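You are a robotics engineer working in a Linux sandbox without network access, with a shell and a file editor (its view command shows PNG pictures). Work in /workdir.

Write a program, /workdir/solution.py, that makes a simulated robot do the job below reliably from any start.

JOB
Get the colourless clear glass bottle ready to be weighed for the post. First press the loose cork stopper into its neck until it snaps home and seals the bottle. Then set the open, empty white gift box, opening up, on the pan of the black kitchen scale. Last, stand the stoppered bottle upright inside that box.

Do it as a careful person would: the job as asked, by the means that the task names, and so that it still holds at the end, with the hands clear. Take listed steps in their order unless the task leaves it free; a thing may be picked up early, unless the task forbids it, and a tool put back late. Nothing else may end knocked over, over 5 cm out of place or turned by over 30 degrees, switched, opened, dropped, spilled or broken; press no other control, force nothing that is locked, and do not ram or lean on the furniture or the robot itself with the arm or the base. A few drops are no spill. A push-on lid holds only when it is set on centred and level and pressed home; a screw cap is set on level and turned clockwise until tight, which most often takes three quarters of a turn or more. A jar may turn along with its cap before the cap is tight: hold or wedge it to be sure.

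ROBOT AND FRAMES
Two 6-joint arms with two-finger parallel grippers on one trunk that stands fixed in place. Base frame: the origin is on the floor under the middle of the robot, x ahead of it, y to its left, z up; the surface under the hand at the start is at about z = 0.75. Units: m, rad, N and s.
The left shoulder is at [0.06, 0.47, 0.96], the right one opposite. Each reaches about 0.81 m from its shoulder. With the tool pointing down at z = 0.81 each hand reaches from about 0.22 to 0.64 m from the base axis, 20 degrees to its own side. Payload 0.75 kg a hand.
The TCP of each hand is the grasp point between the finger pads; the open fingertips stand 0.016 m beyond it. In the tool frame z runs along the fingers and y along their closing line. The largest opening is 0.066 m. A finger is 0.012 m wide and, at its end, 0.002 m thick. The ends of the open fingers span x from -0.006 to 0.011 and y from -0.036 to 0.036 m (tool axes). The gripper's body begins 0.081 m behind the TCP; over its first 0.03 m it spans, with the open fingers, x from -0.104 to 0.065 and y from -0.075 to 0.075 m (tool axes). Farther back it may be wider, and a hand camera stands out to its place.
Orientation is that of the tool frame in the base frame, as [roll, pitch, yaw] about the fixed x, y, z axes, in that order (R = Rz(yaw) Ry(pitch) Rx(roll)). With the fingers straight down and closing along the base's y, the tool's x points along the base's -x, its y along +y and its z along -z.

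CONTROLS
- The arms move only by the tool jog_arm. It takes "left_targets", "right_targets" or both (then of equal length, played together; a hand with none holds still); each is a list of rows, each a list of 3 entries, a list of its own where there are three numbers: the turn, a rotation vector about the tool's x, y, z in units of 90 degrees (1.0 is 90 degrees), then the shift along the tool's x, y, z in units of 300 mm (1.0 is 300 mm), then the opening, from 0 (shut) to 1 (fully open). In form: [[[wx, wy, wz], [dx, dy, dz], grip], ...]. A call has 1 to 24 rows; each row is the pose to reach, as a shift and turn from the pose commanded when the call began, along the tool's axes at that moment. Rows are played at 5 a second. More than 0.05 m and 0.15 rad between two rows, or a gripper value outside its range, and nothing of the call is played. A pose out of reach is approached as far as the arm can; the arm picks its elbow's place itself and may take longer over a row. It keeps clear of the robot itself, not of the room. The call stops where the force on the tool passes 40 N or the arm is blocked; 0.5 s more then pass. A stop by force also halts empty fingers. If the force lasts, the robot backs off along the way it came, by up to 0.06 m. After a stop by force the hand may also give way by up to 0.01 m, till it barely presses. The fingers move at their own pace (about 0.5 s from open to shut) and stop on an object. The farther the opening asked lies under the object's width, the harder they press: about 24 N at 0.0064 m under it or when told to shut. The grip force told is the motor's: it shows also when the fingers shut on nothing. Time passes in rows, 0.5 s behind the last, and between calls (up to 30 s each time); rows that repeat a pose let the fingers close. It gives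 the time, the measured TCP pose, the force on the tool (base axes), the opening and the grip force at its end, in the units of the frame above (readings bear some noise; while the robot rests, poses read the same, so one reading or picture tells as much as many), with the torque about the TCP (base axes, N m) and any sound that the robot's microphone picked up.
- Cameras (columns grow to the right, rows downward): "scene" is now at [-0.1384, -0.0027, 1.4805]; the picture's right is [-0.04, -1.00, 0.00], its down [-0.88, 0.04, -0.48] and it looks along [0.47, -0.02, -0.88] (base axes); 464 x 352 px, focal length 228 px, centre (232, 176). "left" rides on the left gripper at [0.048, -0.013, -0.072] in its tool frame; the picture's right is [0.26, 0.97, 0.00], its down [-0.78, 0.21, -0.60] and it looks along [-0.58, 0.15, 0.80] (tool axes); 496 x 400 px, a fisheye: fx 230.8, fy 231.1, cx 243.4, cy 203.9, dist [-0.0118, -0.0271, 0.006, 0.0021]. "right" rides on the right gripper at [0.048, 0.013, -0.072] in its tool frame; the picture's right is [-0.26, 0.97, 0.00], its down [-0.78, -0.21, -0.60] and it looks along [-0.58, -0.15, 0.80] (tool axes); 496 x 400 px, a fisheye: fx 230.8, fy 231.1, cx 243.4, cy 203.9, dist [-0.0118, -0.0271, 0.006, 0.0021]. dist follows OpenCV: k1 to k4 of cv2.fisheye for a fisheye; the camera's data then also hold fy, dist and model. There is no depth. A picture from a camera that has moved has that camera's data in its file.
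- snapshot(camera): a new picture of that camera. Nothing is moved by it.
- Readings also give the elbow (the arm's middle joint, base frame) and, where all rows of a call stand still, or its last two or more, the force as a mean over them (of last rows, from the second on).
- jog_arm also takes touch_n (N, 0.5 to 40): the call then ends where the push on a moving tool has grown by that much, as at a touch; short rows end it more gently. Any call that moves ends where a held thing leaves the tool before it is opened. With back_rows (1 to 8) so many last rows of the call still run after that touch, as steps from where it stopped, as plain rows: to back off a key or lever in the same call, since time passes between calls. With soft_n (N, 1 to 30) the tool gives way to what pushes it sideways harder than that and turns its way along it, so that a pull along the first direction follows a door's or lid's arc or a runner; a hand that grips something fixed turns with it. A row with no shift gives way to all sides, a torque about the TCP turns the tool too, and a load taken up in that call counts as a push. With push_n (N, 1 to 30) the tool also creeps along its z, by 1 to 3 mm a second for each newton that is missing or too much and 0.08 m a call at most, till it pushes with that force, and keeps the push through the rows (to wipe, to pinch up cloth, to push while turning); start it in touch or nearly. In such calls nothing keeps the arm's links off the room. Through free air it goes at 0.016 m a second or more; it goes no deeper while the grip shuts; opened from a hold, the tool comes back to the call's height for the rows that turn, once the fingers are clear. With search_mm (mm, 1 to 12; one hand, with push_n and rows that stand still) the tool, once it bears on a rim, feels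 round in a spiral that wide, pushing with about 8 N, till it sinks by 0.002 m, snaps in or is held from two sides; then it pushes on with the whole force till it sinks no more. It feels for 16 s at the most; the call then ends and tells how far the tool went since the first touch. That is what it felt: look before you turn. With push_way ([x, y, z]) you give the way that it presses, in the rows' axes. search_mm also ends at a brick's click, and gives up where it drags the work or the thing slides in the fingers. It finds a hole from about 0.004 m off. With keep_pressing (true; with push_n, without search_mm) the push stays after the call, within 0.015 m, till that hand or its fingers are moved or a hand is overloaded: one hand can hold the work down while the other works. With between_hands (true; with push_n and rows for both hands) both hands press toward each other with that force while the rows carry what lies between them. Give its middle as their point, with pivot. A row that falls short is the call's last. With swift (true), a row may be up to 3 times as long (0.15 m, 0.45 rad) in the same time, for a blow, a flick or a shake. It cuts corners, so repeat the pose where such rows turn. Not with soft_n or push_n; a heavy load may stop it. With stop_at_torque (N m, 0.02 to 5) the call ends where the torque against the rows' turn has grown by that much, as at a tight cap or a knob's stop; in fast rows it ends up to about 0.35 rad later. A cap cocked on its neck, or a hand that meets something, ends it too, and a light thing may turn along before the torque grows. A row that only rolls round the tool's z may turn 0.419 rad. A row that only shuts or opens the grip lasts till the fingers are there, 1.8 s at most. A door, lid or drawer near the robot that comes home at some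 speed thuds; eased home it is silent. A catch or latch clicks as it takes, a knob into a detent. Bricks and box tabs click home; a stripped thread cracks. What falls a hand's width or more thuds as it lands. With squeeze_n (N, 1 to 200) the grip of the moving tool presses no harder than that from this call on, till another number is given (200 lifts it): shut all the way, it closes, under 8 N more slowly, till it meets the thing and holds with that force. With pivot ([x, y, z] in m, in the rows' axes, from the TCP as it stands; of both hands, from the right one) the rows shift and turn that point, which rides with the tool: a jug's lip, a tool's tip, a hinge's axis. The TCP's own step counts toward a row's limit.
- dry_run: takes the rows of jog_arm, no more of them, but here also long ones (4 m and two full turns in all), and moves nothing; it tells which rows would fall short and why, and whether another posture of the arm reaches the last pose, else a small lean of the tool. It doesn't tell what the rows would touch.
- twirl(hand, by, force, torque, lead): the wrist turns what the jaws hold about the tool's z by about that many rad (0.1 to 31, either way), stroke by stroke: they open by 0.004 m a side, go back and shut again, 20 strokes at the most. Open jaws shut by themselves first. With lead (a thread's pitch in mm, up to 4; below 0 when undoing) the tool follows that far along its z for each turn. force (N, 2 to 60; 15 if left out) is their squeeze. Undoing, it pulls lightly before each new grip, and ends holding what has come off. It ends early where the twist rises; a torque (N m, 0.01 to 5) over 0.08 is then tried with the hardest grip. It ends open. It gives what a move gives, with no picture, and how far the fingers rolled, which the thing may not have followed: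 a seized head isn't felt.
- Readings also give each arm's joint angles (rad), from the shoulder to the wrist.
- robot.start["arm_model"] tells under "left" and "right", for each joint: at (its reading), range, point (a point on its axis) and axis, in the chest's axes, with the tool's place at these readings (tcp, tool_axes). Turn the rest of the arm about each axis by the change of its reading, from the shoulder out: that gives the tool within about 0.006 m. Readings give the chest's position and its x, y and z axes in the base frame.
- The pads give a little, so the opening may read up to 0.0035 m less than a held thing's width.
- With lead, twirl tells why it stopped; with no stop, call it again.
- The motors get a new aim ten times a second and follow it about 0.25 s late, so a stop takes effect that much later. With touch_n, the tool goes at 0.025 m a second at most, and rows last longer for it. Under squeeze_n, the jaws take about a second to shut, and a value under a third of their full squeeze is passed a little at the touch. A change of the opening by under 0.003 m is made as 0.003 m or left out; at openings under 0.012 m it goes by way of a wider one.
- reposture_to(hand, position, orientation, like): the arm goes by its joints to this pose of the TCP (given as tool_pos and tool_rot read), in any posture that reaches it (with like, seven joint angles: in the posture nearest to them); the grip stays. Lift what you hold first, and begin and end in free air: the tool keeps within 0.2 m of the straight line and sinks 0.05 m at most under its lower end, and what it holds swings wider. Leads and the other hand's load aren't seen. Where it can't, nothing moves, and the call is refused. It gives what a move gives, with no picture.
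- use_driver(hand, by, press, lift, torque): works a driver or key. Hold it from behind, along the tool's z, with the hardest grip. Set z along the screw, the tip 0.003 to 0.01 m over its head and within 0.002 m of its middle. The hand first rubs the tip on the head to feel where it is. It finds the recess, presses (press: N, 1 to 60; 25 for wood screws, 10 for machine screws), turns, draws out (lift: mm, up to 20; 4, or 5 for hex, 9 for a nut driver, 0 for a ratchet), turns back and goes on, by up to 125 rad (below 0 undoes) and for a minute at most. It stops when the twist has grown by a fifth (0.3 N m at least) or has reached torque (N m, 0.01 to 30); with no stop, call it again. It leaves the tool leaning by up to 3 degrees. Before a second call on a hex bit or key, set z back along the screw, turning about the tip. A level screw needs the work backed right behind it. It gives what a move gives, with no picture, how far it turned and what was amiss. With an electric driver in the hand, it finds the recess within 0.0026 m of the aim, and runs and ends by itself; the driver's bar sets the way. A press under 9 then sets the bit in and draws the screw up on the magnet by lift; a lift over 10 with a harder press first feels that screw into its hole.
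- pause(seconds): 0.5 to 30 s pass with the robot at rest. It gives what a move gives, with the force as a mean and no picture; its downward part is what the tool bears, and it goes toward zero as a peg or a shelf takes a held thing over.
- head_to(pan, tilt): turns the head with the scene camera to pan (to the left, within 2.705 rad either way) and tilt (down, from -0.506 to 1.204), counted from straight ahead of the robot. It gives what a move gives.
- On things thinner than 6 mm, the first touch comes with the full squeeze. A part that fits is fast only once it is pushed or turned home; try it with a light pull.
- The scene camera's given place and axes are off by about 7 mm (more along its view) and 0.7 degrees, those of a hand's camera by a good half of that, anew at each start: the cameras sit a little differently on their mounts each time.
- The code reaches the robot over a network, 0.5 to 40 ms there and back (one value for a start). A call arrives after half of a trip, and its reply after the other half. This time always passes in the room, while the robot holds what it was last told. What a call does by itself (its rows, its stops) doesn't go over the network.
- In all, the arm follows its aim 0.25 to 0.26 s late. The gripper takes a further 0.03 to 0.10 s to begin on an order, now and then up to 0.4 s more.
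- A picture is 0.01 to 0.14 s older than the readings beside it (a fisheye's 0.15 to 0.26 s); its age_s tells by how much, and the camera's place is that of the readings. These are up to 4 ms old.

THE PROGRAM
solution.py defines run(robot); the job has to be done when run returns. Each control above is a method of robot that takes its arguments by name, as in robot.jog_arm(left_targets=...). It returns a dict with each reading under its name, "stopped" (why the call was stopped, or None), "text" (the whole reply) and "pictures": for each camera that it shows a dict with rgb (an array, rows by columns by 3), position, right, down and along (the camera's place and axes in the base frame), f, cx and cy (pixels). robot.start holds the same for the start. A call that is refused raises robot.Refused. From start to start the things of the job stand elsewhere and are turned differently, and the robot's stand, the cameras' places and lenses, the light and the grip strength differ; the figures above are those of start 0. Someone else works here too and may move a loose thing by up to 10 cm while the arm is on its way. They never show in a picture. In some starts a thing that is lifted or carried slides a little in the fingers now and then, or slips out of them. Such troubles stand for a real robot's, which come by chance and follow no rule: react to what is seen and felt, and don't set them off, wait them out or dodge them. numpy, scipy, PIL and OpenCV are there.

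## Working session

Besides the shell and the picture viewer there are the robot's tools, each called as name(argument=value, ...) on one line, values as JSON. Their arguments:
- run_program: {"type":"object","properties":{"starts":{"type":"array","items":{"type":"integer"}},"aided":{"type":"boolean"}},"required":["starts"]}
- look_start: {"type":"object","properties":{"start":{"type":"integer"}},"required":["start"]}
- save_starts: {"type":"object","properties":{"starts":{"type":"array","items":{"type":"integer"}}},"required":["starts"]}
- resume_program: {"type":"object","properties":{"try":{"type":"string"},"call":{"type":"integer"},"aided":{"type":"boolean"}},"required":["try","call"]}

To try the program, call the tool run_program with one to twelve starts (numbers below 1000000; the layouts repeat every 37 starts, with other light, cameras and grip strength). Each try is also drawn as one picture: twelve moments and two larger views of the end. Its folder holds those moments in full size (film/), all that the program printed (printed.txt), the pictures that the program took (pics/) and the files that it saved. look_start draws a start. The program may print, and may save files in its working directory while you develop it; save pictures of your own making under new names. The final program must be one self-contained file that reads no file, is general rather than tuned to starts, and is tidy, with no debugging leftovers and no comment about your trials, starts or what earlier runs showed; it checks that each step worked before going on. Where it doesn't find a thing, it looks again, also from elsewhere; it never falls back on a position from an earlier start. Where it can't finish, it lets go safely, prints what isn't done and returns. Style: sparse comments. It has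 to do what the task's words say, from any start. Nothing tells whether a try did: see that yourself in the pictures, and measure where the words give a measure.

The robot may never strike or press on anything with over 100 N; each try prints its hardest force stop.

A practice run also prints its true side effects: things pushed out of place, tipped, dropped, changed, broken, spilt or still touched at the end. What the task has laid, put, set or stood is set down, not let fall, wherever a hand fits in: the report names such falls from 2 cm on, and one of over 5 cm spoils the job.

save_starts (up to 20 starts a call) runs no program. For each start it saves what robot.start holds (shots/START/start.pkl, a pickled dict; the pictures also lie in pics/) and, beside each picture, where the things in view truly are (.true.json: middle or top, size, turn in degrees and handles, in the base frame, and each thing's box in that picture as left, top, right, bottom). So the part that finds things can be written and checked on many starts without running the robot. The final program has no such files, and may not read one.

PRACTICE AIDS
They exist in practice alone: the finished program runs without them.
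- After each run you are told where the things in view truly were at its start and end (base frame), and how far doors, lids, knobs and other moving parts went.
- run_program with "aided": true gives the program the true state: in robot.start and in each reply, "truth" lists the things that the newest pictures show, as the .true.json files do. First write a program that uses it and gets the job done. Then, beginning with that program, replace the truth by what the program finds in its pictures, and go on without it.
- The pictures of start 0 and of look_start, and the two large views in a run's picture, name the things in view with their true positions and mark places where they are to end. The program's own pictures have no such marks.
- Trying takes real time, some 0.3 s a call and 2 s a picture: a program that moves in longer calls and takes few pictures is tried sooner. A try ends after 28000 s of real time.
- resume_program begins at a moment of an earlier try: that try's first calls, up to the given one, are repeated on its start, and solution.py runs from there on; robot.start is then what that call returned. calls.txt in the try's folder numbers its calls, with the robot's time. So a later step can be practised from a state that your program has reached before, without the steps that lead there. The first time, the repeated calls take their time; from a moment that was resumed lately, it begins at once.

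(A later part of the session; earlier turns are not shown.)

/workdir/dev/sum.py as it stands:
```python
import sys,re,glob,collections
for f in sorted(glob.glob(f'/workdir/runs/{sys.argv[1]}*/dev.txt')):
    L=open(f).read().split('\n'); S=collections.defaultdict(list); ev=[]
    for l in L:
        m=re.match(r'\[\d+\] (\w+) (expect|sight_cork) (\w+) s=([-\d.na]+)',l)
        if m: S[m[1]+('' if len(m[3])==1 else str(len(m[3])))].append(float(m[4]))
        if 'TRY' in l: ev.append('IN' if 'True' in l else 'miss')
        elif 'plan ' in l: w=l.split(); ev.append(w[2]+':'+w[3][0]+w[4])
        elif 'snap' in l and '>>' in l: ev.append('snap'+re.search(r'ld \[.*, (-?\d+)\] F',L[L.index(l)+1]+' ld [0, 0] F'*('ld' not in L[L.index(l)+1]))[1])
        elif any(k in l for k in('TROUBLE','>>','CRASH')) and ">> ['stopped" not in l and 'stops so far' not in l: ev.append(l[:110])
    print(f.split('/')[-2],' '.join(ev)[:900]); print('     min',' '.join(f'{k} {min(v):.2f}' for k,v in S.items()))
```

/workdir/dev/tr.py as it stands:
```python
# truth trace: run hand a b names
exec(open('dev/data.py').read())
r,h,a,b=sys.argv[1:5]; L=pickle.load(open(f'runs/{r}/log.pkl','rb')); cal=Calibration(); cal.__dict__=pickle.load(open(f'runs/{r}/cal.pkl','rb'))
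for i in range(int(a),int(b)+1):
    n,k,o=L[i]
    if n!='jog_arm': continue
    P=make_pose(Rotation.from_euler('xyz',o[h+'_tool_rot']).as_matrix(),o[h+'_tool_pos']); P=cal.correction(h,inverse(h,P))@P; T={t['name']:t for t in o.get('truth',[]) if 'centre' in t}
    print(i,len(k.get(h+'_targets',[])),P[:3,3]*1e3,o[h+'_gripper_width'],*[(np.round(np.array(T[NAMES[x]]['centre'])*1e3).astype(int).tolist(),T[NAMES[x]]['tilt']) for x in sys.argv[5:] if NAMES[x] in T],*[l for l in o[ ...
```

run_program(starts=[80,81,82,83,84,85,86,87,88,89,90,91], aided=true)

```text
start 80: the program ran to its end; ended at 297 s after 247 calls; force stops 0; side effects: none; picture: runs/024_start80/film.png
truly, at the start (base frame, m): clear gift bottle middle [0.393, 0.171, 0.888], turned -45.0 degrees; gift box middle [0.434, 0.033, 0.776], turned -17.0 degrees; kitchen scale pan top [0.368, -0.13, 0.768], turned -90.0 degrees; gift box top [0.434, 0.033, 0.754], turned -17.0 degrees; clear gift bottle stopper middle [0.32, 0.17, 0.764], turned -90.0 degrees; dial middle [0.61, 0.205, 0.798], turned to 0.0 degrees (shut 0.0, open 355.0)
truly, at the end (base frame, m): clear gift bottle middle [0.37, -0.128, 0.91], turned -94.0 degrees; gift box middle [0.37, -0.131, 0.794], turned -1.0 degrees; kitchen scale pan top [0.368, -0.13, 0.768], turned -90.0 degrees; gift box top [0.37, -0.131, 0.772], turned -1.0 degrees; clear gift bottle stopper middle [0.37, -0.128, 1.047], turned 140.0 degrees; sponge middle [0.6, 0.35, 0.766]; silver rhinestone strip middle [0.552, -0.37, 0.751], its own corners [[0.446, -0.333, 0.751], [0.442, -0.348, 0.751], [0.661, -0.399, 0.751], [0.665, -0.384, 0.751]], 100% lying open; dial middle [0.61, 0.205, 0.798], turned to 0.0 degrees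 (shut 0.0, open 355.0); kitchen scale tare button middle [0.264, -0.185, 0.769], slid to -0.0 (shut 0.0, open 0.002); kitchen scale middle [0.35, -0.13, 0.759], turned -90.0 degrees; kitchen timer middle [0.61, 0.205, 0.767], turned -80.0 degrees
truly, parts that move: dial turns from 0 (shut) to 355 (open) degrees: 0 at the start, 0 to 0 on the way, 0 at the end; kitchen scale tare button slides from 0 (shut) to 2 (open) mm: -0 at the start, -0 to -0 on the way, -0 at the end
Done: the corked bottle stands in the box on the scale.

start 81: the program ran to its end; ended at 390 s after 311 calls; force stops 0; side effects: none; picture: runs/024_start81/film.png
truly, at the start (base frame, m): clear gift bottle middle [0.403, 0.152, 0.888], turned 168.0 degrees; gift box middle [0.432, 0.023, 0.776], turned 176.0 degrees; kitchen scale pan top [0.368, -0.13, 0.768], turned -90.0 degrees; gift box top [0.432, 0.023, 0.754], turned 176.0 degrees; clear gift bottle stopper middle [0.32, 0.17, 0.764], turned -90.0 degrees; kitchen scale tare button middle [0.264, -0.185, 0.769], slid to -0.0 (shut 0.0, open 0.002); kitchen scale middle [0.35, -0.13, 0.759], turned -90.0 degrees
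truly, at the end (base frame, m): clear gift bottle middle [0.373, -0.135, 0.91], turned 178.0 degrees; gift box middle [0.371, -0.134, 0.794], turned 179.0 degrees; kitchen scale pan top [0.368, -0.13, 0.768], turned -90.0 degrees; gift box top [0.371, -0.134, 0.772], turned 179.0 degrees; clear gift bottle stopper middle [0.373, -0.135, 1.047], turned -146.0 degrees; silver rhinestone strip middle [0.552, -0.37, 0.751], its own corners [[0.446, -0.333, 0.751], [0.442, -0.348, 0.751], [0.661, -0.399, 0.751], [0.665, -0.384, 0.751]], 100% lying open; sponge middle [0.6, 0.35, 0.766]; kitchen scale tare button middle [0.264, -0.185, 0.769], slid to -0.0 (shut 0.0, open 0.002); dial middle [0.61, 0.205, 0.798], turned to 0.0 degrees (shut 0.0, open 355.0); kitchen scale middle [0.35, -0.13, 0.759], turned -90.0 degrees; kitchen timer middle [0.61, 0.205, 0.767], turned -80.0 degrees
truly, parts that move: kitchen scale tare button slides from 0 (shut) to 2 (open) mm: -0 at the start, -0 to -0 on the way, -0 at the end; dial turns from 0 (shut) to 355 (open) degrees: 0 at the start, 0 to 0 on the way, 0 at the end
Looking again: the box is not where it was.
Done: the corked bottle stands in the box on the scale.

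start 82: the program ran to its end; ended at 312 s after 285 calls; force stops 0; side effects: none; picture: runs/024_start82/film.png
truly, at the start (base frame, m): clear gift bottle middle [0.372, 0.073, 0.888], turned -99.0 degrees; gift box middle [0.491, 0.072, 0.776], turned 90.0 degrees; kitchen scale pan top [0.418, -0.13, 0.768], turned -90.0 degrees; clear gift bottle stopper middle [0.37, 0.17, 0.764], turned -90.0 degrees; kitchen scale tare button middle [0.314, -0.185, 0.769], slid to -0.0 (shut 0.0, open 0.002); kitchen scale middle [0.4, -0.13, 0.759], turned -90.0 degrees
truly, at the end (base frame, m): clear gift bottle middle [0.419, -0.133, 0.91], turned -89.0 degrees; gift box middle [0.419, -0.133, 0.794], turned 89.0 degrees; kitchen scale pan top [0.418, -0.13, 0.768], turned -90.0 degrees; gift box top [0.419, -0.133, 0.772], turned 89.0 degrees; clear gift bottle stopper middle [0.419, -0.133, 1.047], turned -35.0 degrees; kitchen scale tare button middle [0.314, -0.185, 0.769], slid to -0.0 (shut 0.0, open 0.002); silver rhinestone strip middle [0.602, -0.37, 0.751], its own corners [[0.496, -0.333, 0.751], [0.492, -0.348, 0.751], [0.711, -0.399, 0.751], [0.715, -0.384, 0.751]], 100% lying open; kitchen scale middle [0.4, -0.13, 0.759], turned -90.0 degrees; sponge middle [0.65, 0.35, 0.766]
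truly, parts that move: kitchen scale tare button slides from 0 (shut) to 2 (open) mm: -0 at the start, -0 to -0 on the way, -0 at the end; dial turns from 0 (shut) to 355 (open) degrees: 0 at the start, 0 to 0 on the way, 0 at the end
Done: the corked bottle stands in the box on the scale.

start 83: the program ran to its end; ended at 408 s after 331 calls; force stops 0; side effects: none; picture: runs/024_start83/film.png
truly, at the start (base frame, m): clear gift bottle middle [0.397, 0.131, 0.888], turned -91.0 degrees; gift box middle [0.476, 0.029, 0.776], turned 101.0 degrees; kitchen scale pan top [0.368, -0.13, 0.768], turned -90.0 degrees; gift box top [0.476, 0.029, 0.754], turned 101.0 degrees; clear gift bottle stopper middle [0.32, 0.17, 0.764], turned -90.0 degrees; kitchen scale tare button middle [0.264, -0.185, 0.769], slid to -0.0 (shut 0.0, open 0.002); kitchen scale middle [0.35, -0.13, 0.759], turned -90.0 degrees
truly, at the end (base frame, m): clear gift bottle middle [0.366, -0.138, 0.91], turned -85.0 degrees; gift box middle [0.365, -0.133, 0.794], turned 90.0 degrees; gift box top [0.365, -0.133, 0.772], turned 90.0 degrees; clear gift bottle stopper middle [0.366, -0.138, 1.047], turned -67.0 degrees; silver rhinestone strip middle [0.552, -0.37, 0.751], its own corners [[0.446, -0.333, 0.751], [0.442, -0.348, 0.751], [0.661, -0.399, 0.751], [0.665, -0.384, 0.751]], 100% lying open; sponge middle [0.6, 0.35, 0.766]; dial middle [0.61, 0.205, 0.798], turned to 0.0 degrees (shut 0.0, open 355.0); kitchen scale tare button middle [0.264, -0.185, 0.769], slid to -0.0 (shut 0.0, open 0.002); kitchen scale middle [0.35, -0.13, 0.759], turned -90.0 degrees; kitchen timer middle [0.61, 0.205, 0.767], turned -80.0 degrees
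truly, parts that move: kitchen scale tare button slides from 0 (shut) to 2 (open) mm: -0 at the start, -0 to -0 on the way, -0 at the end; dial turns from 0 (shut) to 355 (open) degrees: 0 at the start, 0 to 0 on the way, 0 at the end
Looking again: the box is not where it was.
Done: the corked bottle stands in the box on the scale.

start 84: the program ran to its end; ended at 1465 s after 876 calls; force stops 0; side effects: clear bottle/cap tipped; clear bottle/cap on the floor; picture: runs/024_start84/film.png
truly, at the start (base frame, m): clear gift bottle middle [0.388, 0.091, 0.888], turned 170.0 degrees; gift box middle [0.505, 0.087, 0.776], turned 8.0 degrees; kitchen scale pan top [0.368, -0.13, 0.768], turned -90.0 degrees; clear gift bottle stopper middle [0.32, 0.17, 0.764], turned -90.0 degrees; kitchen scale tare button middle [0.264, -0.185, 0.769], slid to -0.0 (shut 0.0, open 0.002); kitchen scale middle [0.35, -0.13, 0.759], turned -90.0 degrees; dial middle [0.61, 0.205, 0.798], turned to 0.0 degrees (shut 0.0, open 355.0)
truly, at the end (base frame, m): clear gift bottle middle [0.384, 0.035, 0.889], turned 89.0 degrees; gift box middle [0.529, 0.077, 0.776], turned -1.0 degrees; kitchen scale pan top [0.368, -0.13, 0.768], turned -90.0 degrees; gift box top [0.529, 0.077, 0.754], turned -1.0 degrees; sponge middle [0.599, 0.37, 0.766]; silver rhinestone strip middle [0.552, -0.37, 0.751], its own corners [[0.446, -0.333, 0.751], [0.442, -0.348, 0.751], [0.661, -0.399, 0.751], [0.665, -0.384, 0.751]], 100% lying open; dial middle [0.61, 0.205, 0.798], turned to 0.0 degrees (shut 0.0, open 355.0); kitchen scale tare button middle [0.264, -0.185, 0.769], slid to -0.0 (shut 0.0, open 0.002); kitchen scale middle [0.35, -0.13, 0.759],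 turned -90.0 degrees; kitchen timer middle [0.61, 0.205, 0.767], turned -80.0 degrees
truly, parts that move: kitchen scale tare button slides from 0 (shut) to 2 (open) mm: -0 at the start, -0 to -0 on the way, -0 at the end; dial turns from 0 (shut) to 355 (open) degrees: 0 at the start, 0 to 0 on the way, 0 at the end
Looking again: the bottle is not where it was.
Looking again: the cork was not found.
Looking again: the cork was not found.
Looking again: the cork was not found.
Looking again: the cork was not found.
Looking again: the cork was not found.
Looking again: the cork was not found.
Looking again: the cork was not found.
Looking again: the cork was not found.
Looking again: the cork was not found.
Looking again: the cork was not found.
Looking again: the cork was not found.
Not done: the cork is not pressed home; the box is not on the pan; the bottle was not seen standing in the box.

start 85: the program ran to its end; ended at 295 s after 248 calls; force stops 0; side effects: none; picture: runs/024_start85/film.png
truly, at the start (base frame, m): clear gift bottle middle [0.437, 0.136, 0.888], turned 171.0 degrees; gift box middle [0.505, 0.03, 0.776], turned -170.0 degrees; kitchen scale pan top [0.418, -0.13, 0.768], turned -90.0 degrees; gift box top [0.505, 0.03, 0.754], turned -170.0 degrees; kitchen scale tare button middle [0.314, -0.185, 0.769], slid to -0.0 (shut 0.0, open 0.002); kitchen scale middle [0.4, -0.13, 0.759], turned -90.0 degrees; clear gift bottle stopper middle [0.37, 0.17, 0.764], turned -90.0 degrees
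truly, at the end (base frame, m): clear gift bottle middle [0.423, -0.135, 0.91], turned -178.0 degrees; gift box middle [0.419, -0.133, 0.794], turned 180.0 degrees; kitchen scale pan top [0.418, -0.13, 0.768], turned -90.0 degrees; gift box top [0.419, -0.133, 0.772], turned 180.0 degrees; clear gift bottle stopper middle [0.423, -0.135, 1.047], turned -106.0 degrees; kitchen scale tare button middle [0.314, -0.185, 0.769], slid to -0.0 (shut 0.0, open 0.002); kitchen scale middle [0.4, -0.13, 0.759], turned -90.0 degrees; silver rhinestone strip middle [0.602, -0.37, 0.751], its own corners [[0.496, -0.333, 0.751], [0.492, -0.348, 0.751], [0.711, -0.399, 0.751], [0.715, -0.384, 0.751]], 100% lying open; sponge middle [0.65, 0.35, 0.766]
truly, parts that move: kitchen scale tare button slides from 0 (shut) to 2 (open) mm: -0 at the start, -0 to -0 on the way, -0 at the end; dial turns from 0 (shut) to 355 (open) degrees: 0 at the start, 0 to 0 on the way, 0 at the end
Done: the corked bottle stands in the box on the scale.

start 86: the program ran to its end; ended at 271 s after 235 calls; force stops 0; side effects: none; picture: runs/024_start86/film.png
truly, at the start (base frame, m): clear gift bottle middle [0.281, 0.107, 0.888], turned 98.0 degrees; gift box middle [0.5, 0.069, 0.776], turned -99.0 degrees; kitchen scale pan top [0.368, -0.13, 0.768], turned -90.0 degrees; gift box top [0.5, 0.069, 0.754], turned -99.0 degrees; clear gift bottle stopper middle [0.32, 0.17, 0.764], turned -90.0 degrees; kitchen scale tare button middle [0.264, -0.185, 0.769], slid to -0.0 (shut 0.0, open 0.002); kitchen scale middle [0.35, -0.13, 0.759], turned -90.0 degrees
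truly, at the end (base frame, m): clear gift bottle middle [0.366, -0.132, 0.91], turned 85.0 degrees; gift box middle [0.367, -0.133, 0.794], turned -91.0 degrees; kitchen scale pan top [0.368, -0.13, 0.768], turned -90.0 degrees; gift box top [0.367, -0.133, 0.772], turned -91.0 degrees; clear gift bottle stopper middle [0.366, -0.132, 1.047], turned -41.0 degrees; silver rhinestone strip middle [0.552, -0.37, 0.751], its own corners [[0.446, -0.333, 0.751], [0.442, -0.348, 0.751], [0.661, -0.399, 0.751], [0.665, -0.384, 0.751]], 100% lying open; sponge middle [0.6, 0.35, 0.766]; kitchen scale tare button middle [0.264, -0.185, 0.769], slid to -0.0 (shut 0.0, open 0.002); dial middle [0.61, 0.205, 0.798], turned to 0.0 degrees (shut 0.0, open 355.0); kitchen scale middle [0.35, -0.13, 0.759], turned -90.0 degrees; kitchen timer middle [0.61, 0.205, 0.767], turned -80.0 degrees
truly, parts that move: kitchen scale tare button slides from 0 (shut) to 2 (open) mm: -0 at the start, -0 to -0 on the way, -0 at the end; dial turns from 0 (shut) to 355 (open) degrees: 0 at the start, 0 to 0 on the way, 0 at the end
Done: the corked bottle stands in the box on the scale.

start 87: the program ran to its end; ended at 374 s after 302 calls; force stops 0; side effects: none; picture: runs/024_start87/film.png
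truly, at the start (base frame, m): clear gift bottle middle [0.311, 0.052, 0.888], turned 81.0 degrees; gift box middle [0.441, 0.106, 0.776], turned -120.0 degrees; kitchen scale pan top [0.368, -0.13, 0.768], turned -90.0 degrees; gift box top [0.441, 0.106, 0.754], turned -120.0 degrees; clear gift bottle stopper middle [0.32, 0.17, 0.764], turned -90.0 degrees
truly, at the end (base frame, m): clear gift bottle middle [0.376, -0.135, 0.91], turned 88.0 degrees; gift box middle [0.372, -0.131, 0.794], turned -90.0 degrees; kitchen scale pan top [0.368, -0.13, 0.768], turned -90.0 degrees; gift box top [0.372, -0.131, 0.772], turned -90.0 degrees; clear gift bottle stopper middle [0.376, -0.135, 1.047], turned -110.0 degrees; silver rhinestone strip middle [0.552, -0.37, 0.751], its own corners [[0.446, -0.333, 0.751], [0.442, -0.348, 0.751], [0.661, -0.399, 0.751], [0.665, -0.384, 0.751]], 100% lying open; kitchen scale tare button middle [0.264, -0.185, 0.769], slid to -0.0 (shut 0.0, open 0.002); sponge middle [0.6, 0.35, 0.766]; dial middle [0.61, 0.205, 0.798], turned to 0.0 degrees (shut 0.0, open 355.0); kitchen scale middle [0.35, -0.13, 0.759], turned -90.0 degrees
truly, parts that move: dial turns from 0 (shut) to 355 (open) degrees: 0 at the start, 0 to 0 on the way, 0 at the end; kitchen scale tare button slides from 0 (shut) to 2 (open) mm: -0 at the start, -0 to -0 on the way, -0 at the end
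Looking again: the box is not where it was.
Done: the corked bottle stands in the box on the scale.

start 88: the program ran to its end; ended at 388 s after 313 calls; force stops 0; side effects: none; picture: runs/024_start88/film.png
truly, at the start (base frame, m): clear gift bottle middle [0.271, 0.096, 0.888], turned 168.0 degrees; gift box middle [0.476, 0.092, 0.776], turned 93.0 degrees; kitchen scale pan top [0.368, -0.08, 0.768], turned -90.0 degrees; gift box top [0.476, 0.092, 0.754], turned 93.0 degrees; clear gift bottle stopper middle [0.32, 0.22, 0.764], turned -90.0 degrees
truly, at the end (base frame, m): clear gift bottle middle [0.372, -0.085, 0.91], turned 163.0 degrees; gift box middle [0.368, -0.086, 0.794], turned 75.0 degrees; kitchen scale pan top [0.368, -0.08, 0.768], turned -90.0 degrees; gift box top [0.368, -0.086, 0.772], turned 75.0 degrees; clear gift bottle stopper middle [0.372, -0.085, 1.047], turned 19.0 degrees; dial middle [0.61, 0.255, 0.798], turned to 0.0 degrees (shut 0.0, open 355.0); silver rhinestone strip middle [0.552, -0.32, 0.751], its own corners [[0.446, -0.283, 0.751], [0.442, -0.298, 0.751], [0.661, -0.349, 0.751], [0.665, -0.334, 0.751]], 100% lying open; sponge middle [0.6, 0.4, 0.766]; kitchen timer middle [0.61, 0.255, 0.767], turned -80.0 degrees; kitchen scale tare button middle [0.264, -0.135, 0.769], slid to -0.0 (shut 0.0, open 0.002)
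truly, parts that move: dial turns from 0 (shut) to 355 (open) degrees: 0 at the start, 0 to 0 on the way, 0 at the end; kitchen scale tare button slides from 0 (shut) to 2 (open) mm: -0 at the start, -0 to -0 on the way, -0 at the end
Looking again: the box is not where it was.
Done: the corked bottle stands in the box on the scale.

start 89: the program ran to its end; ended at 293 s after 252 calls; force stops 0; side effects: none; picture: runs/024_start89/film.png
truly, at the start (base frame, m): clear gift bottle middle [0.235, 0.073, 0.888], turned -165.0 degrees; gift box middle [0.464, 0.123, 0.776], turned 45.0 degrees; kitchen scale pan top [0.368, -0.08, 0.768], turned -90.0 degrees; gift box top [0.464, 0.123, 0.754], turned 45.0 degrees; clear gift bottle stopper middle [0.32, 0.22, 0.764], turned -90.0 degrees
truly, at the end (base frame, m): clear gift bottle middle [0.372, -0.075, 0.91], turned 178.0 degrees; gift box middle [0.37, -0.077, 0.794], turned -1.0 degrees; kitchen scale pan top [0.368, -0.08, 0.768], turned -90.0 degrees; gift box top [0.37, -0.077, 0.772], turned -1.0 degrees; clear gift bottle stopper middle [0.372, -0.075, 1.047], turned -74.0 degrees; dial middle [0.61, 0.255, 0.798], turned to 0.0 degrees (shut 0.0, open 355.0); silver rhinestone strip middle [0.552, -0.32, 0.751], its own corners [[0.446, -0.283, 0.751], [0.442, -0.298, 0.751], [0.661, -0.349, 0.751], [0.665, -0.334, 0.751]], 100% lying open; sponge middle [0.6, 0.4, 0.766]; kitchen timer middle [0.61, 0.255, 0.767], turned -80.0 degrees; kitchen scale tare button middle [0.264, -0.135, 0.769], slid to -0.0 (shut 0.0, open 0.002)
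truly, parts that move: dial turns from 0 (shut) to 355 (open) degrees: 0 at the start, 0 to 0 on the way, 0 at the end; kitchen scale tare button slides from 0 (shut) to 2 (open) mm: -0 at the start, -0 to -0 on the way, -0 at the end
Done: the corked bottle stands in the box on the scale.

start 90: the program ran to its end; ended at 444 s after 369 calls; force stops 0; side effects: none; picture: runs/024_start90/film.png
truly, at the start (base frame, m): clear gift bottle middle [0.265, 0.031, 0.888], turned 117.0 degrees; gift box middle [0.529, 0.004, 0.776], turned 136.0 degrees; kitchen scale pan top [0.418, -0.18, 0.768], turned -90.0 degrees; gift box top [0.529, 0.004, 0.754], turned 136.0 degrees; clear gift bottle stopper middle [0.37, 0.12, 0.764], turned -90.0 degrees; kitchen scale tare button middle [0.314, -0.235, 0.769], slid to -0.0 (shut 0.0, open 0.002); kitchen scale middle [0.4, -0.18, 0.759], turned -90.0 degrees
truly, at the end (base frame, m): clear gift bottle middle [0.417, -0.177, 0.91], turned 99.0 degrees; gift box middle [0.416, -0.18, 0.794], turned 179.0 degrees; kitchen scale pan top [0.418, -0.18, 0.768], turned -90.0 degrees; gift box top [0.416, -0.18, 0.772], turned 179.0 degrees; clear gift bottle stopper middle [0.417, -0.177, 1.047], turned -100.0 degrees; kitchen scale tare button middle [0.314, -0.235, 0.769], slid to -0.0 (shut 0.0, open 0.002); kitchen scale middle [0.4, -0.18, 0.759], turned -90.0 degrees; silver rhinestone strip middle [0.602, -0.42, 0.751], its own corners [[0.496, -0.384, 0.751], [0.492, -0.398, 0.751], [0.711, -0.449, 0.751], [0.715, -0.434, 0.751]], 100% lying open
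truly, parts that move: kitchen scale tare button slides from 0 (shut) to 2 (open) mm: -0 at the start, -0 to -0 on the way, -0 at the end; dial turns from 0 (shut) to 355 (open) degrees: 0 at the start, 0 to 0 on the way, 0 at the end
Looking again: the cork did not snap home.
Done: the corked bottle stands in the box on the scale.

start 91: the program ran to its end; ended at 299 s after 266 calls; force stops 0; side effects: none; picture: runs/024_start91/film.png
truly, at the start (base frame, m): clear gift bottle middle [0.29, 0.0, 0.888], turned 7.0 degrees; gift box middle [0.537, 0.05, 0.776], turned -11.0 degrees; kitchen scale pan top [0.418, -0.13, 0.768], turned -90.0 degrees; gift box top [0.537, 0.05, 0.754], turned -11.0 degrees; kitchen scale tare button middle [0.314, -0.185, 0.769], slid to -0.0 (shut 0.0, open 0.002); clear gift bottle stopper middle [0.37, 0.17, 0.764], turned -90.0 degrees; kitchen scale middle [0.4, -0.13, 0.759], turned -90.0 degrees
truly, at the end (base frame, m): clear gift bottle middle [0.414, -0.13, 0.91], turned -4.0 degrees; gift box middle [0.415, -0.134, 0.794], turned 0.0 degrees; kitchen scale pan top [0.418, -0.13, 0.768], turned -90.0 degrees; gift box top [0.415, -0.134, 0.772], turned 0.0 degrees; clear gift bottle stopper middle [0.414, -0.13, 1.047], turned -77.0 degrees; kitchen scale tare button middle [0.314, -0.185, 0.769], slid to -0.0 (shut 0.0, open 0.002); silver rhinestone strip middle [0.602, -0.37, 0.751], its own corners [[0.496, -0.334, 0.751], [0.492, -0.348, 0.751], [0.711, -0.399, 0.751], [0.715, -0.384, 0.751]], 100% lying open; kitchen scale middle [0.4, -0.13, 0.759], turned -90.0 degrees
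truly, parts that move: kitchen scale tare button slides from 0 (shut) to 2 (open) mm: -0 at the start, -0 to -0 on the way, -0 at the end; dial turns from 0 (shut) to 355 (open) degrees: 0 at the start, 0 to 0 on the way, 0 at the end
Done: the corked bottle stands in the box on the scale.
```

```bash
cd /workdir; python3 dev/sum.py 024 | grep -v "^     min" | cut -c1-200; sed -n '5,60p' runs/024_start84/dev.txt | cut -c1-170; for s in 81 83 87 88; do grep -B1 "TROUBLE" runs/024_start$s/dev.txt | head -1| cut -c1-170; done
```

```text
024_start80 cork:l41 IN press:l0 snap-19 box:r30 bottle:l80
024_start81 cork:l38 IN press:l5 snap-34 box:r30 [155] TROUBLE the box is not where it was box:r50 bottle:l80
024_start82 cork:l41 IN press:l10 snap-25 relay:l30 box:r50 bottle:r60
024_start83 cork:l41 miss IN press:l5 snap-25 box:r20 [182] TROUBLE the box is not where it was box:r40 bottle:l80
024_start84 cork:l35 miss miss miss [183] >> ['heard: thud', 'stopped in row 1 (left hand): the held thing left the tool; the commanded pose is no [184] >> ['heard: thud, thud'] None [184] TROUBLE sto
024_start85 cork:l47 IN press:l15 snap-26 box:r40 bottle:l80
024_start86 cork:l47 IN press:l0 snap-18 box:r40 bottle:r60
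024_start87 cork:l20 IN press:l10 snap-21 box:r40 [136] TROUBLE the box is not where it was box:r30 bottle:r50
024_start88 cork:l20 IN press:l0 snap-17 box:r40 [154] TROUBLE the box is not where it was box:l50 bottle:r50
024_start89 cork:l20 IN press:l0 snap-12 box:r40 bottle:r50
024_start90 cork:l20 miss IN press:l5 [190] TROUBLE the cork did not snap home press:l10 snap-29 box:r30 bottle:r40
024_start91 cork:l20 IN press:l20 snap-35 box:r50 bottle:r40
[51] calibrated 0.7627
[51] found box [0.5032, 0.0837, 0.7505] 3 [0.505, 0.087, 0.776]
[51] found scale [0.3463, -0.1322, 0.7479] 0 [0.35, -0.13, 0.759]
[51] found bottle [0.3854, 0.0879, 0.7497] 0 [0.388, 0.091, 0.888]
[51] found cork [0.3176, 0.1666, 0.7508] 0 [0.32, 0.17, 0.764]
[51] == pick_cork 0
[51] plan cork left 35
[54] cork expect l s=0.83 [0.3161, 0.1685, 0.7489] d [-1.6, 1.9, -1.9] 0 [0.32, 0.17, 0.764] 0
[54] cork follow l s=0.84 [0.316, 0.1684, 0.7488] d [-0.1, -0.1, -0.1] 0 [0.32, 0.17, 0.764] 0
[56] bottle expect sr s=0.74 [0.3851, 0.0849, 0.7514] d [-0.3, -3.0, 1.7] 0 [0.388, 0.091, 0.888] 0
[59] cork expect l s=0.95 [0.3159, 0.1685, 0.7488] d [-0.1, 0.1, 0.0] 0 [0.32, 0.17, 0.764] 0
[59] cork follow ll s=0.89 [0.3159, 0.1684, 0.7487] d [0.0, -0.2, -0.1] 0 [0.32, 0.17, 0.764] 0
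[61] bottle expect sr s=0.76 [0.3847, 0.0847, 0.7504] d [-0.7, -3.3, 0.8] 0 [0.388, 0.091, 0.888] 0
[64] cork expect l s=0.86 [0.316, 0.1692, 0.7495] d [0.1, 0.8, 0.8] 0 [0.32, 0.17, 0.764] 0
[64] cork follow lll s=0.88 [0.3159, 0.1692, 0.7494] d [-0.1, -0.0, -0.1] 0 [0.32, 0.17, 0.764] 0
[66] settle l [0.3155, 0.1697, 0.7789] ld [-3, 3, -6] F [3, -1, 5] 0.066 
[68] cork expect l s=0.94 [0.3161, 0.1686, 0.749] d [0.1, -0.5, -0.4] 0 [0.32, 0.17, 0.764] 0
[68] cork follow llll s=0.89 [0.316, 0.169, 0.7493] d [-0.0, 0.4, 0.2] 0 [0.32, 0.17, 0.764] 0
[69] grip l [0.3151, 0.17, 0.7781] ld [-3, 3, -6] F [-2, 2, 5] 0.0281 
[73] reach l [0.3262, 0.2117, 0.8503] ld [0, 1, 7] F [11, -6, -8] 0.0281 
[76] bottle expect sr s=0.76 [0.3855, 0.084, 0.7511] d [0.1, -3.9, 1.4] 0 [0.388, 0.091, 0.888] 0
[76] == insert_cork 0
[79] neck expect l s=0.70 [0.385, 0.0888, 0.7486] d [-0.4, 0.9, -1.1] 0 [0.388, 0.091, 0.888] 0
[79] neck follow l s=0.70 [0.3849, 0.0888, 0.7487] d [-0.0, 0.0, 0.1] 0 [0.388, 0.091, 0.888] 0
[82] neck expect l s=0.75 [0.3863, 0.0881, 0.7475] d [1.3, -0.8, -1.1] 0 [0.388, 0.091, 0.888] 0
[82] neck follow ll s=0.71 [0.3852, 0.0882, 0.7482] d [-1.0, 0.1, 0.6] 0 [0.388, 0.091, 0.888] 0
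[85] neck expect l s=0.87 [0.3859, 0.0879, 0.7472] d [0.6, -0.3, -1.0] 0 [0.388, 0.091, 0.888] 0
[85] neck follow lll s=0.76 [0.3853, 0.0882, 0.7481] d [-0.5, 0.3, 0.9] 0 [0.388, 0.091, 0.888] 0
[85] held [14.1, 0.5, 26.4] [33.0, 1.0] tip [-0.3, -0.2, 44.0] mid [-0.7, -0.0, 58.4] true [-2.0, 0.0, 60.0] 1
[88] neck expect l s=0.86 [0.3856, 0.0882, 0.7475] d [0.3, -0.0, -0.6] 0 [0.388, 0.091, 0.888] 0
[88] neck follow llll s=0.78 [0.3854, 0.0882, 0.7479] d [-0.2, 0.0, 0.4] 0 [0.388, 0.091, 0.888] 0
[88] held [14.2, 0.6, 26.5] [33.0, 1.0] tip [1.0, -1.2, 28.9] mid [0.8, -1.0, 43.3] true [0.0, -1.0, 44.0] 1
[88] neck sight_neck l s=0.86 [0.3855, 0.0883, 0.7476] d [0.1, 0.1, -0.2] 0 [0.388, 0.091, 0.888] 0
[95] settle l [0.3839, 0.0906, 1.0584] ld [-1, -2, -7] F [2, 0, 7] 0.0281 
[98] sink l [0.384, 0.0896, 1.0542] ld [0, -2, -10] F [0, 1, 10] 0.0281 0.0042
[99] bend l [0.384, 0.0896, 1.0542] ld [-2, 0, 4] F [9, -8, 6] 0.0281 
[101] collar try_neck l s=0.93 [0.3861, 0.0879, 0.7472] d [0.7, -0.5, -0.6] 0 [0.388, 0.091, 0.888] 0
[101] cork try_neck l s=0.72 [0.3854, 0.0885, 1.0243] d [0.1, 0.1, 0.0] 1 [0.387, 0.091, 1.041] 3
[101] held [14.2, 0.6, 26.5] [33.0, 1.0] tip [-0.2, -0.0, -0.5] mid [0.1, -0.2, 13.9] true [-1.0, 0.0, 15.0] 3
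[101] TRY False
[106] neck expect l s=0.73 [0.3849, 0.0885, 0.7483] d [-0.6, 0.2, 0.5] 0 [0.388, 0.091, 0.888] 0
[106] neck follow l s=0.74 [0.3848, 0.0888, 0.7486] d [-0.1, 0.3, 0.3] 0 [0.388, 0.091, 0.888] 0
[109] neck expect l s=0.73 [0.3862, 0.0881, 0.7477] d [1.4, -0.7, -0.8] 0 [0.388, 0.091, 0.888] 0
[109] neck follow ll s=0.71 [0.3851, 0.0884, 0.7483] d [-1.1, 0.3, 0.5] 0 [0.388, 0.091, 0.888] 0
[112] neck expect l s=0.87 [0.3863, 0.0875, 0.747] d [1.1, -0.9, -1.2] 0 [0.388, 0.091, 0.888] 0
[112] neck follow lll s=0.75 [0.3854, 0.0881, 0.748] d [-0.8, 0.6, 1.0] 0 [0.388, 0.091, 0.888] 0
[112] held [15.7, 0.9, 27.9] [34.0, 2.0] tip [-2.6, 2.2, 42.9] mid [-2.9, 1.7, 57.3] true [-4.0, 2.0, 59.0] 3
[115] neck expect l s=0.87 [0.3856, 0.0879, 0.7475] d [0.1, -0.2, -0.5] 0 [0.388, 0.091, 0.888] 0
[115] neck follow llll s=0.77 [0.3853, 0.0881, 0.748] d [-0.2, 0.2, 0.6] 0 [0.388, 0.091, 0.888] 0
[115] held [17.4, 1.6, 29.4] [34.0, 4.0] tip [1.3, 1.4, 24.5] mid [1.1, 1.1, 38.9] true [0.0, 2.0, 40.0] 2
[115] neck sight_neck l s=0.87 [0.3854, 0.088, 0.7476] d [0.1, -0.1, -0.4] 0 [0.388, 0.091, 0.888] 0
[122] settle l [0.3842, 0.0901, 1.0628] ld [0, -1, -6] F [-1, 0, 5] 0.0281 
[126] sink l [0.3848, 0.0895, 1.0582] ld [1, -2, -12] F [-5, 5, 6] 0.0281 0.0046
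[127] bend l [0.3849, 0.0895, 1.0583] ld [-2, 1, 4] F [6, -5, 1] 0.0281 
[129] collar try_neck l s=0.98 [0.3865, 0.0875, 0.7465] d [1.2, -0.6, -1.4] 0 [0.388, 0.091, 0.888] 0
[129] cork try_neck l s=0.75 [0.3852, 0.0881, 1.0243] d [-0.0, 0.2, 0.2] 0 [0.387, 0.091, 1.041] 2
[155] box expect r s=0.04 [0.4408, 0.0161, 0.7526] d [4.1, -2.3, 0.2] 0 [0.512, 0.078, 0.776] 0
[182] box expect r s=0.14 [0.4847, 0.0344, 0.7498] d [8.7, 2.6, 2.2] 1 [0.407, 0.036, 0.776] 0
[136] box expect r s=0.09 [0.4495, 0.1037, 0.75] d [5.6, -0.7, 0.3] 2 [0.433, 0.056, 0.776] 0
[154] box expect r s=0.04 [0.468, 0.0964, 0.7438] d [-4.9, 0.5, -4.6] 3 [0.459, 0.182, 0.776] 0
```

```bash
cd /workdir && sed -n '61,130p' runs/024_start84/dev.txt | grep -v "neck expect\|neck follow" | cut -c1-170 | head -42; echo; python3 dev/tr.py 024_start84 left 110 186 cork | awk '{$2="";print}' | tr -s ' '
```

```text
[129] held [17.4, 1.6, 29.4] [34.0, 4.0] tip [0.1, -0.3, -0.8] mid [0.3, -0.5, 13.6] true [-1.0, 0.0, 15.0] 2
[129] TRY False
[141] held [20.5, 1.5, 32.8] [34.0, 4.0] tip [-2.8, 0.9, 39.5] mid [-2.9, 0.9, 53.9] true [-4.0, 2.0, 56.0] 1
[144] held [20.5, 1.4, 32.7] [34.0, 4.0] tip [0.4, -0.6, 26.6] mid [0.4, -0.7, 41.0] true [-1.0, 0.0, 43.0] 2
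[144] neck sight_neck l s=0.90 [0.3856, 0.0879, 0.7478] d [0.0, -0.2, -0.3] 0 [0.388, 0.091, 0.888] 0
[151] settle l [0.386, 0.0891, 1.0684] ld [0, -3, -7] F [3, -1, 6] 0.0281 
[155] sink l [0.3863, 0.0872, 1.0631] ld [1, -3, -12] F [-8, 10, 2] 0.0281 0.0053
[156] bend l [0.3864, 0.0873, 1.0631] ld [-2, 0, 5] F [0, 2, -3] 0.0281 
[158] collar try_neck l s=1.01 [0.3856, 0.0882, 0.7479] d [0.1, 0.2, -0.2] 0 [0.388, 0.091, 0.889] 0
[158] cork try_neck l s=0.77 [0.3858, 0.0864, 1.0245] d [0.2, 0.3, -0.1] 0 [0.387, 0.09, 1.041] 3
[158] held [20.5, 1.4, 32.7] [34.0, 4.0] tip [0.1, -1.9, -0.4] mid [0.4, -2.1, 14.0] true [-1.0, -1.0, 14.0] 3
[158] TRY False
[169] held [25.6, -1.6, 33.8] [35.0, -5.0] tip [-6.0, 1.4, 40.6] mid [-4.4, 2.7, 54.8] true [-6.0, 3.0, 57.0] 9
[172] held [25.9, -1.8, 33.4] [35.0, -4.0] tip [0.8, 1.2, 28.7] mid [0.7, 1.2, 43.1] true [0.0, 1.0, 45.0] 1
[172] neck sight_neck l s=0.89 [0.3858, 0.088, 0.7472] d [0.1, 0.0, -0.7] 0 [0.388, 0.091, 0.888] 0
[177] settle l [0.3858, 0.0872, 1.0729] ld [0, -2, -7] F [2, -1, 6] 0.0265 
[183] >> ['heard: thud', 'stopped in row 1 (left hand): the held thing left the tool; the commanded pose is now the measured one'] stopped in row 1 (left hand): the held 
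[184] >> ['heard: thud, thud'] None
[184] TROUBLE stopped in row 1 (left hand): the held thing left the tool
[185] bend l [0.3873, 0.0852, 1.0557] ld [0, 0, 6] F [2, -5, 5] 0.0 
[187] collar try_neck l s=0.24 [0.3851, 0.088, 0.7485] d [-0.3, -0.3, 0.8] 0 [0.477, 0.241, 0.779] 90
[189] bottle expect sr s=-0.09 [0.3847, 0.0824, 0.7473] d [-0.7, -5.9, -0.4] 0 [0.477, 0.241, 0.779] 90
[189] TROUBLE the bottle is not where it was
[189] == withdraw 0
[189] == put_back 0
[191] grip l [0.3873, 0.086, 1.0539] ld [0, -1, 2] F [2, -1, 1] 0.026 
[193] grip l [0.3864, 0.0866, 1.1044] ld [1, -2, 7] F [-11, 12, -8] 0.066 
[194] == look_around 255
[241] found box [0.5272, 0.0737, 0.7503] 3 [0.529, 0.077, 0.776]
[241] found scale [0.3462, -0.1329, 0.7479] 0 [0.35, -0.13, 0.759]
[241] found bottle [0.4351, 0.1142, 0.7779] 90 [0.477, 0.241, 0.779]
[241] found cork None None [0.386, 0.095, 1.038]
[241] plan bottle left 60
[241] == move_bottle 0
[244] bottle expect l s=0.71 [0.4354, 0.1054, 0.7786] d [0.4, -8.8, 0.8] 0 [0.477, 0.241, 0.779] 90
[244] bottle follow l s=0.73 [0.4355, 0.1054, 0.7787] d [0.0, -0.0, 0.1] 0 [0.477, 0.241, 0.779] 90
[246] bottle expect sr s=0.61 [0.4338, 0.1063, 0.7805] d [-1.7, 1.0, 1.8] 0 [0.477, 0.241, 0.779] 90
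[247] reach l [0.5203, 0.3629, 0.8085] ld [1, -3, 2] F [3, 0, 6] 0.066 
[249] bottle expect l s=0.62 [0.4359, 0.1095, 0.773] d [0.4, 4.1, -5.7] 0 [0.477, 0.241, 0.779] 90
[249] bottle follow l s=0.58 [0.4318, 0.1109, 0.7687] d [-4.1, 1.4, -4.3] 0 [0.477, 0.241, 0.779] 90
[251] bottle expect sr s=0.58 [0.435, 0.1104, 0.7782] d [3.2, -0.5, 9.5] 0 [0.477, 0.241, 0.779] 90
[253] reach l [0.5067, 0.3467, 0.7654] ld [-2, -4, -6] F [-5, 4, 14] 0.0658 

110 [ 380.7 91.9 1099.5] 0.0281 ([384, 94, 1084], 4)
113 [ 385.2 91. 1084.3] 0.0281 ([388, 93, 1067], 2)
116 [ 384. 88.9 1070.3] 0.0281 ([387, 90, 1053], 1)
117 [ 383.9 95.7 1083.8] 0.0281 ([387, 97, 1066], 1)
118 [ 382.8 93. 1065.1] 0.0281 ([385, 95, 1048], 2)
119 [ 384.9 89.4 1064.4] 0.0281 ([388, 91, 1047], 2)
120 [ 385.7 90.8 1065.4] 0.0281 ([388, 92, 1048], 2)
121 [ 384.2 89.2 1063.5] 0.0281 ([387, 91, 1046], 2)
122 [ 384.2 90.1 1062.8] 0.0281 ([387, 92, 1046], 2)
123 [ 384.6 89.9 1060. ] 0.0281 ([387, 92, 1043], 2)
124 [ 384.6 89.7 1058.2] 0.0281 ([387, 91, 1041], 2)
125 [ 384.7 89.6 1058.2] 0.0281 ([387, 91, 1041], 2)
126 [ 384.8 89.5 1058.2] 0.0281 ([387, 91, 1041], 2)
127 [ 384.9 89.5 1058.3] 0.0281 ([387, 91, 1041], 2)
130 [ 380.5 93.9 1082.8] 0.0281 ([383, 95, 1066], 0)
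131 [ 379.1 94.7 1087.6] 0.0281 ([382, 96, 1070], 1)
132 [ 378.2 95.3 1091. ] 0.0281 ([381, 96, 1074], 1)
133 [ 382.7 101.7 1104.1] 0.0281 ([387, 98, 1088], 19)
136 [ 371.9 90.7 1106.3] 0.0281 ([381, 91, 1090], 19)
139 [ 383.3 91.5 1103. ] 0.0281 ([386, 93, 1086], 1)
142 [ 385.7 89.1 1091.1] 0.0281 ([387, 91, 1069], 1)
145 [ 386.2 89.7 1075. ] 0.0281 ([388, 91, 1053], 1)
146 [ 385. 94. 1086.9] 0.0281 ([387, 95, 1065], 1)
147 [ 385. 93.6 1072. ] 0.0281 ([387, 96, 1050], 2)
148 [ 386.8 87.8 1068.7] 0.0281 ([388, 90, 1047], 2)
149 [ 387.3 89.9 1068.8] 0.0281 ([389, 92, 1047], 2)
150 [ 387.1 90.3 1067.3] 0.0281 ([388, 92, 1046], 2)
151 [ 386. 89.1 1068.4] 0.0281 ([388, 91, 1047], 2)
152 [ 385.9 88.4 1064.5] 0.0281 ([388, 91, 1043], 2)
153 [ 386.2 87.7 1063.5] 0.0281 ([388, 90, 1042], 2)
154 [ 386.1 87.8 1063.1] 0.0281 ([387, 90, 1041], 2)
155 [ 386.2 87.2 1063.1] 0.0281 ([388, 89, 1041], 2)
156 [ 386.3 87.3 1063.1] 0.0281 ([388, 89, 1041], 2)
159 [ 381.1 91.8 1090.6] 0.0281 ([383, 93, 1069], 1)
160 [ 380.6 92.6 1095.1] 0.0281 ([383, 94, 1073], 1)
161 [ 380.9 101.8 1107. ] 0.0281 ([385, 97, 1086], 19)
164 [ 371.5 91.9 1110.2] 0.0265 ([379, 91, 1085], 19)
167 [ 384. 91.3 1107.4] 0.0265 ([383, 95, 1082], 9)
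170 [ 386.5 86.6 1096.5] 0.0265 ([388, 92, 1071], 1)
173 [ 385.5 86.4 1078.6] 0.0265 ([387, 92, 1053], 2)
174 [ 386.3 87.9 1072.1] 0.0265 ([387, 94, 1047], 2)
175 [ 385.2 85.2 1071.2] 0.0265 ([386, 91, 1046], 2)
176 [ 386.1 86.1 1070. ] 0.0265 ([387, 92, 1045], 2)
177 [ 385.8 87.2 1072.9] 0.0265 ([387, 93, 1048], 2)
178 [ 386.2 86.3 1069. ] 0.0265 ([387, 92, 1044], 2)
179 [ 386.1 85.9 1066.9] 0.0265 ([387, 92, 1042], 3)
180 [ 386.2 85.7 1066.3] 0.0265 ([387, 92, 1041], 3)
181 [ 386.4 85.4 1065. ] 0.0263 ([387, 93, 1040], 9)
182 [ 387.6 85.1 1061.5] 0.026 ([386, 95, 1038], 23)
183 [ 387.7 85.1 1058. ] 0.0 heard: thud
185 [ 387.3 85.2 1055.6] 0.0
```

```bash
cd /workdir && awk '/== press_cork/{f=1} f{print} /TROUBLE/{if(f)exit}' runs/024_start90/dev.txt | cut -c1-130; cat dev/ins.py dev/dips.py
```

```text
[143] == press_cork 196
[143] plan press left 5
[146] corked expect l s=0.97 [0.272, 0.0308, 0.7607] d [0.1, -0.9, 12.5] 0 [0.265, 0.031, 0.888] 0
[146] corked follow l s=1.02 [0.2715, 0.0312, 0.7616] d [-0.5, 0.5, 0.9] 0 [0.265, 0.031, 0.888] 0
[149] corked expect l s=1.09 [0.2714, 0.0317, 0.762] d [-0.2, 0.5, 0.3] 0 [0.265, 0.031, 0.888] 0
[149] corked follow ll s=1.05 [0.2712, 0.0318, 0.7622] d [-0.2, 0.1, 0.2] 0 [0.265, 0.031, 0.888] 0
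[150] grip l [0.2731, 0.0287, 1.0882] ld [1, 0, -2] F [-6, 10, -3] 0.0123 
[160] settle l [0.2705, 0.03, 1.072] ld [-1, 0, -6] F [2, -3, 8] 0.0123 
[161] bend l [0.2707, 0.0294, 1.0687] ld [0, 1, -6] F [-4, 7, -2] 0.0123 
[162] bend l [0.2699, 0.031, 1.0646] ld [1, 0, -5] F [1, -2, 6] 0.0123 
[163] bend l [0.2706, 0.0304, 1.0633] ld [2, 0, -6] F [0, -5, 7] 0.0123 
[164] bend l [0.2723, 0.03, 1.0573] ld [1, 1, -4] F [-7, 12, -6] 0.0123 
[170] settle l [0.2724, 0.0305, 1.0724] ld [-1, 0, -5] F [-4, 10, -4] 0.0123 
[171] bend l [0.2715, 0.0306, 1.0694] ld [-1, 0, -5] F [2, -3, 7] 0.0123 
[172] bend l [0.2711, 0.0305, 1.0669] ld [-1, 0, -5] F [-4, 10, -4] 0.0123 
[173] bend l [0.2713, 0.0299, 1.062] ld [0, 0, -4] F [-7, 16, -9] 0.0123 
[174] bend l [0.2711, 0.0301, 1.0612] ld [0, 1, -6] F [-2, 3, 3] 0.0123 
[175] bend l [0.2713, 0.0295, 1.0569] ld [1, 1, -5] F [-6, 12, -5] 0.0123 
[181] settle l [0.2712, 0.0308, 1.0713] ld [-1, -1, -5] F [-2, 6, -2] 0.0123 
[182] bend l [0.2712, 0.031, 1.0678] ld [-1, -1, -5] F [3, -5, 7] 0.0123 
[183] bend l [0.2713, 0.0304, 1.0629] ld [0, -1, -3] F [-7, 14, -8] 0.0123 
[184] bend l [0.2714, 0.0296, 1.0628] ld [0, 0, -6] F [1, -4, 7] 0.0123 
[185] bend l [0.2715, 0.0295, 1.0596] ld [0, 0, -6] F [-1, 2, 2] 0.0123 
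[186] bend l [0.2715, 0.0297, 1.0569] ld [0, 1, -6] F [-1, 0, 4] 0.0123 
[190] TROUBLE the cork did not snap home
# tip offset (radial, lateral, height) by own estimate during each try
exec(open('dev/data.py').read()); import ast
def go(r,verbose):
    L=pickle.load(open(f'runs/{r}/log.pkl','rb')); cal=Calibration(); cal.__dict__=pickle.load(open(f'runs/{r}/cal.pkl','rb'))
    on=False
    for l in open(f'runs/{r}/dev.txt'):
        m=re.match(r'\[(\d+)\] (\S+) (\S+)',l)
        if not m: continue
        i=int(m[1]); ar=[np.array(ast.literal_eval(x)) for x in re.findall(r'\[[-\d., e]+,[-\d., e]+\]',l)]
        if m[2]=='==': on=m[3]=='insert_cork'
        if not on: continue
        if m[2]=='held':
            tip=ar[0]/1e3; rel=ar[2]/1e3; last=i
        if m[2]=='settle': h={'l':'left','r':'right'}[m[3]]; a=i
        if m[2]=='sink':
            def tool(i):
                while 'left_tool_pos' not in L[i][2]: i-=1
                o=L[i][2]; P=make_pose(Rotation.from_euler('xyz',o[h+'_tool_rot']).as_matrix(),o[h+'_tool_pos']); return cal.correction(h,inverse(h,P))@P
            pend=(a,i,tip,last)
        if m[2]=='held' and 'pend' in dir() and pend:
            a,b,t0,l0=pend; pend=None
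            mouth=transform(tool(i),tip)[0]-rel; R=turn_z(outward(h,make_pose(np.eye(3),mouth)))
            print(r[4:],'hops',a-l0,*[str(np.round((transform(tool(k),t0)[0]-mouth)@R*1e3,1).tolist()).replace(' ','') for k in range(a,b+1)],'| after',np.round(rel@R*1e3,1))
for f in sorted(glob.glob(f'runs/{sys.argv[1]}*/dev.txt')): go(f.split('/')[1],1)
exec(open('dev/data.py').read())
import collections
tot=collections.Counter()
for r in RUNS:
    if not re.match(sys.argv[1],r): continue
    L=pickle.load(open(f'runs/{r}/log.pkl','rb')); cal=Calibration(); cal.__dict__=pickle.load(open(f'runs/{r}/cal.pkl','rb')); out=[]
    for h in HANDS:
        g=1; ref=None
        for i,(n,k,o) in enumerate(L):
            if h+'_tool_pos' not in o: continue
            if h+'_targets' in k: g=k[h+'_targets'][-1][2]
            w,f=o[h+'_gripper_width'],o[h+'_gripper_force']
            if g>0: ref=None; continue
            P=make_pose(Rotation.from_euler('xyz',o[h+'_tool_rot']).as_matrix(),o[h+'_tool_pos']); P=cal.correction(h,inverse(h,P))@P; T={t['name']:t for t in o.get('truth',[]) if 'centre' in t}
            if ref is None: ref=f; what='box' if w<.01 else 'cork' if P[2,3]<.9 else 'bottle'; rel=None; t0=tl=o['clock']; lost=False
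            if lost: continue
            tot[what]+=o['clock']-tl; tl=o['clock']
            if w<.001: out.append(f'OUT {what}{h[0]}@{i} t{tl-t0:.0f}'); lost=True; continue
            if f<.7*ref: out.append(f'dip {what}@{i} {f}N w{w}')
            if NAMES[what] in T:
                p=transform(np.linalg.inv(P),T[NAMES[what]]['centre'])[0]
                if rel is not None:
                    dz=(P[:3,:3]@(p-rel))[2]*1e3
                    if dz<-2.7: out.append(f'slide {what}{h[0]}@{i} t{tl-t0:.0f} {dz:.0f}')
                rel=p
    if out: print(r,'; '.join(out))
print(tot)
```

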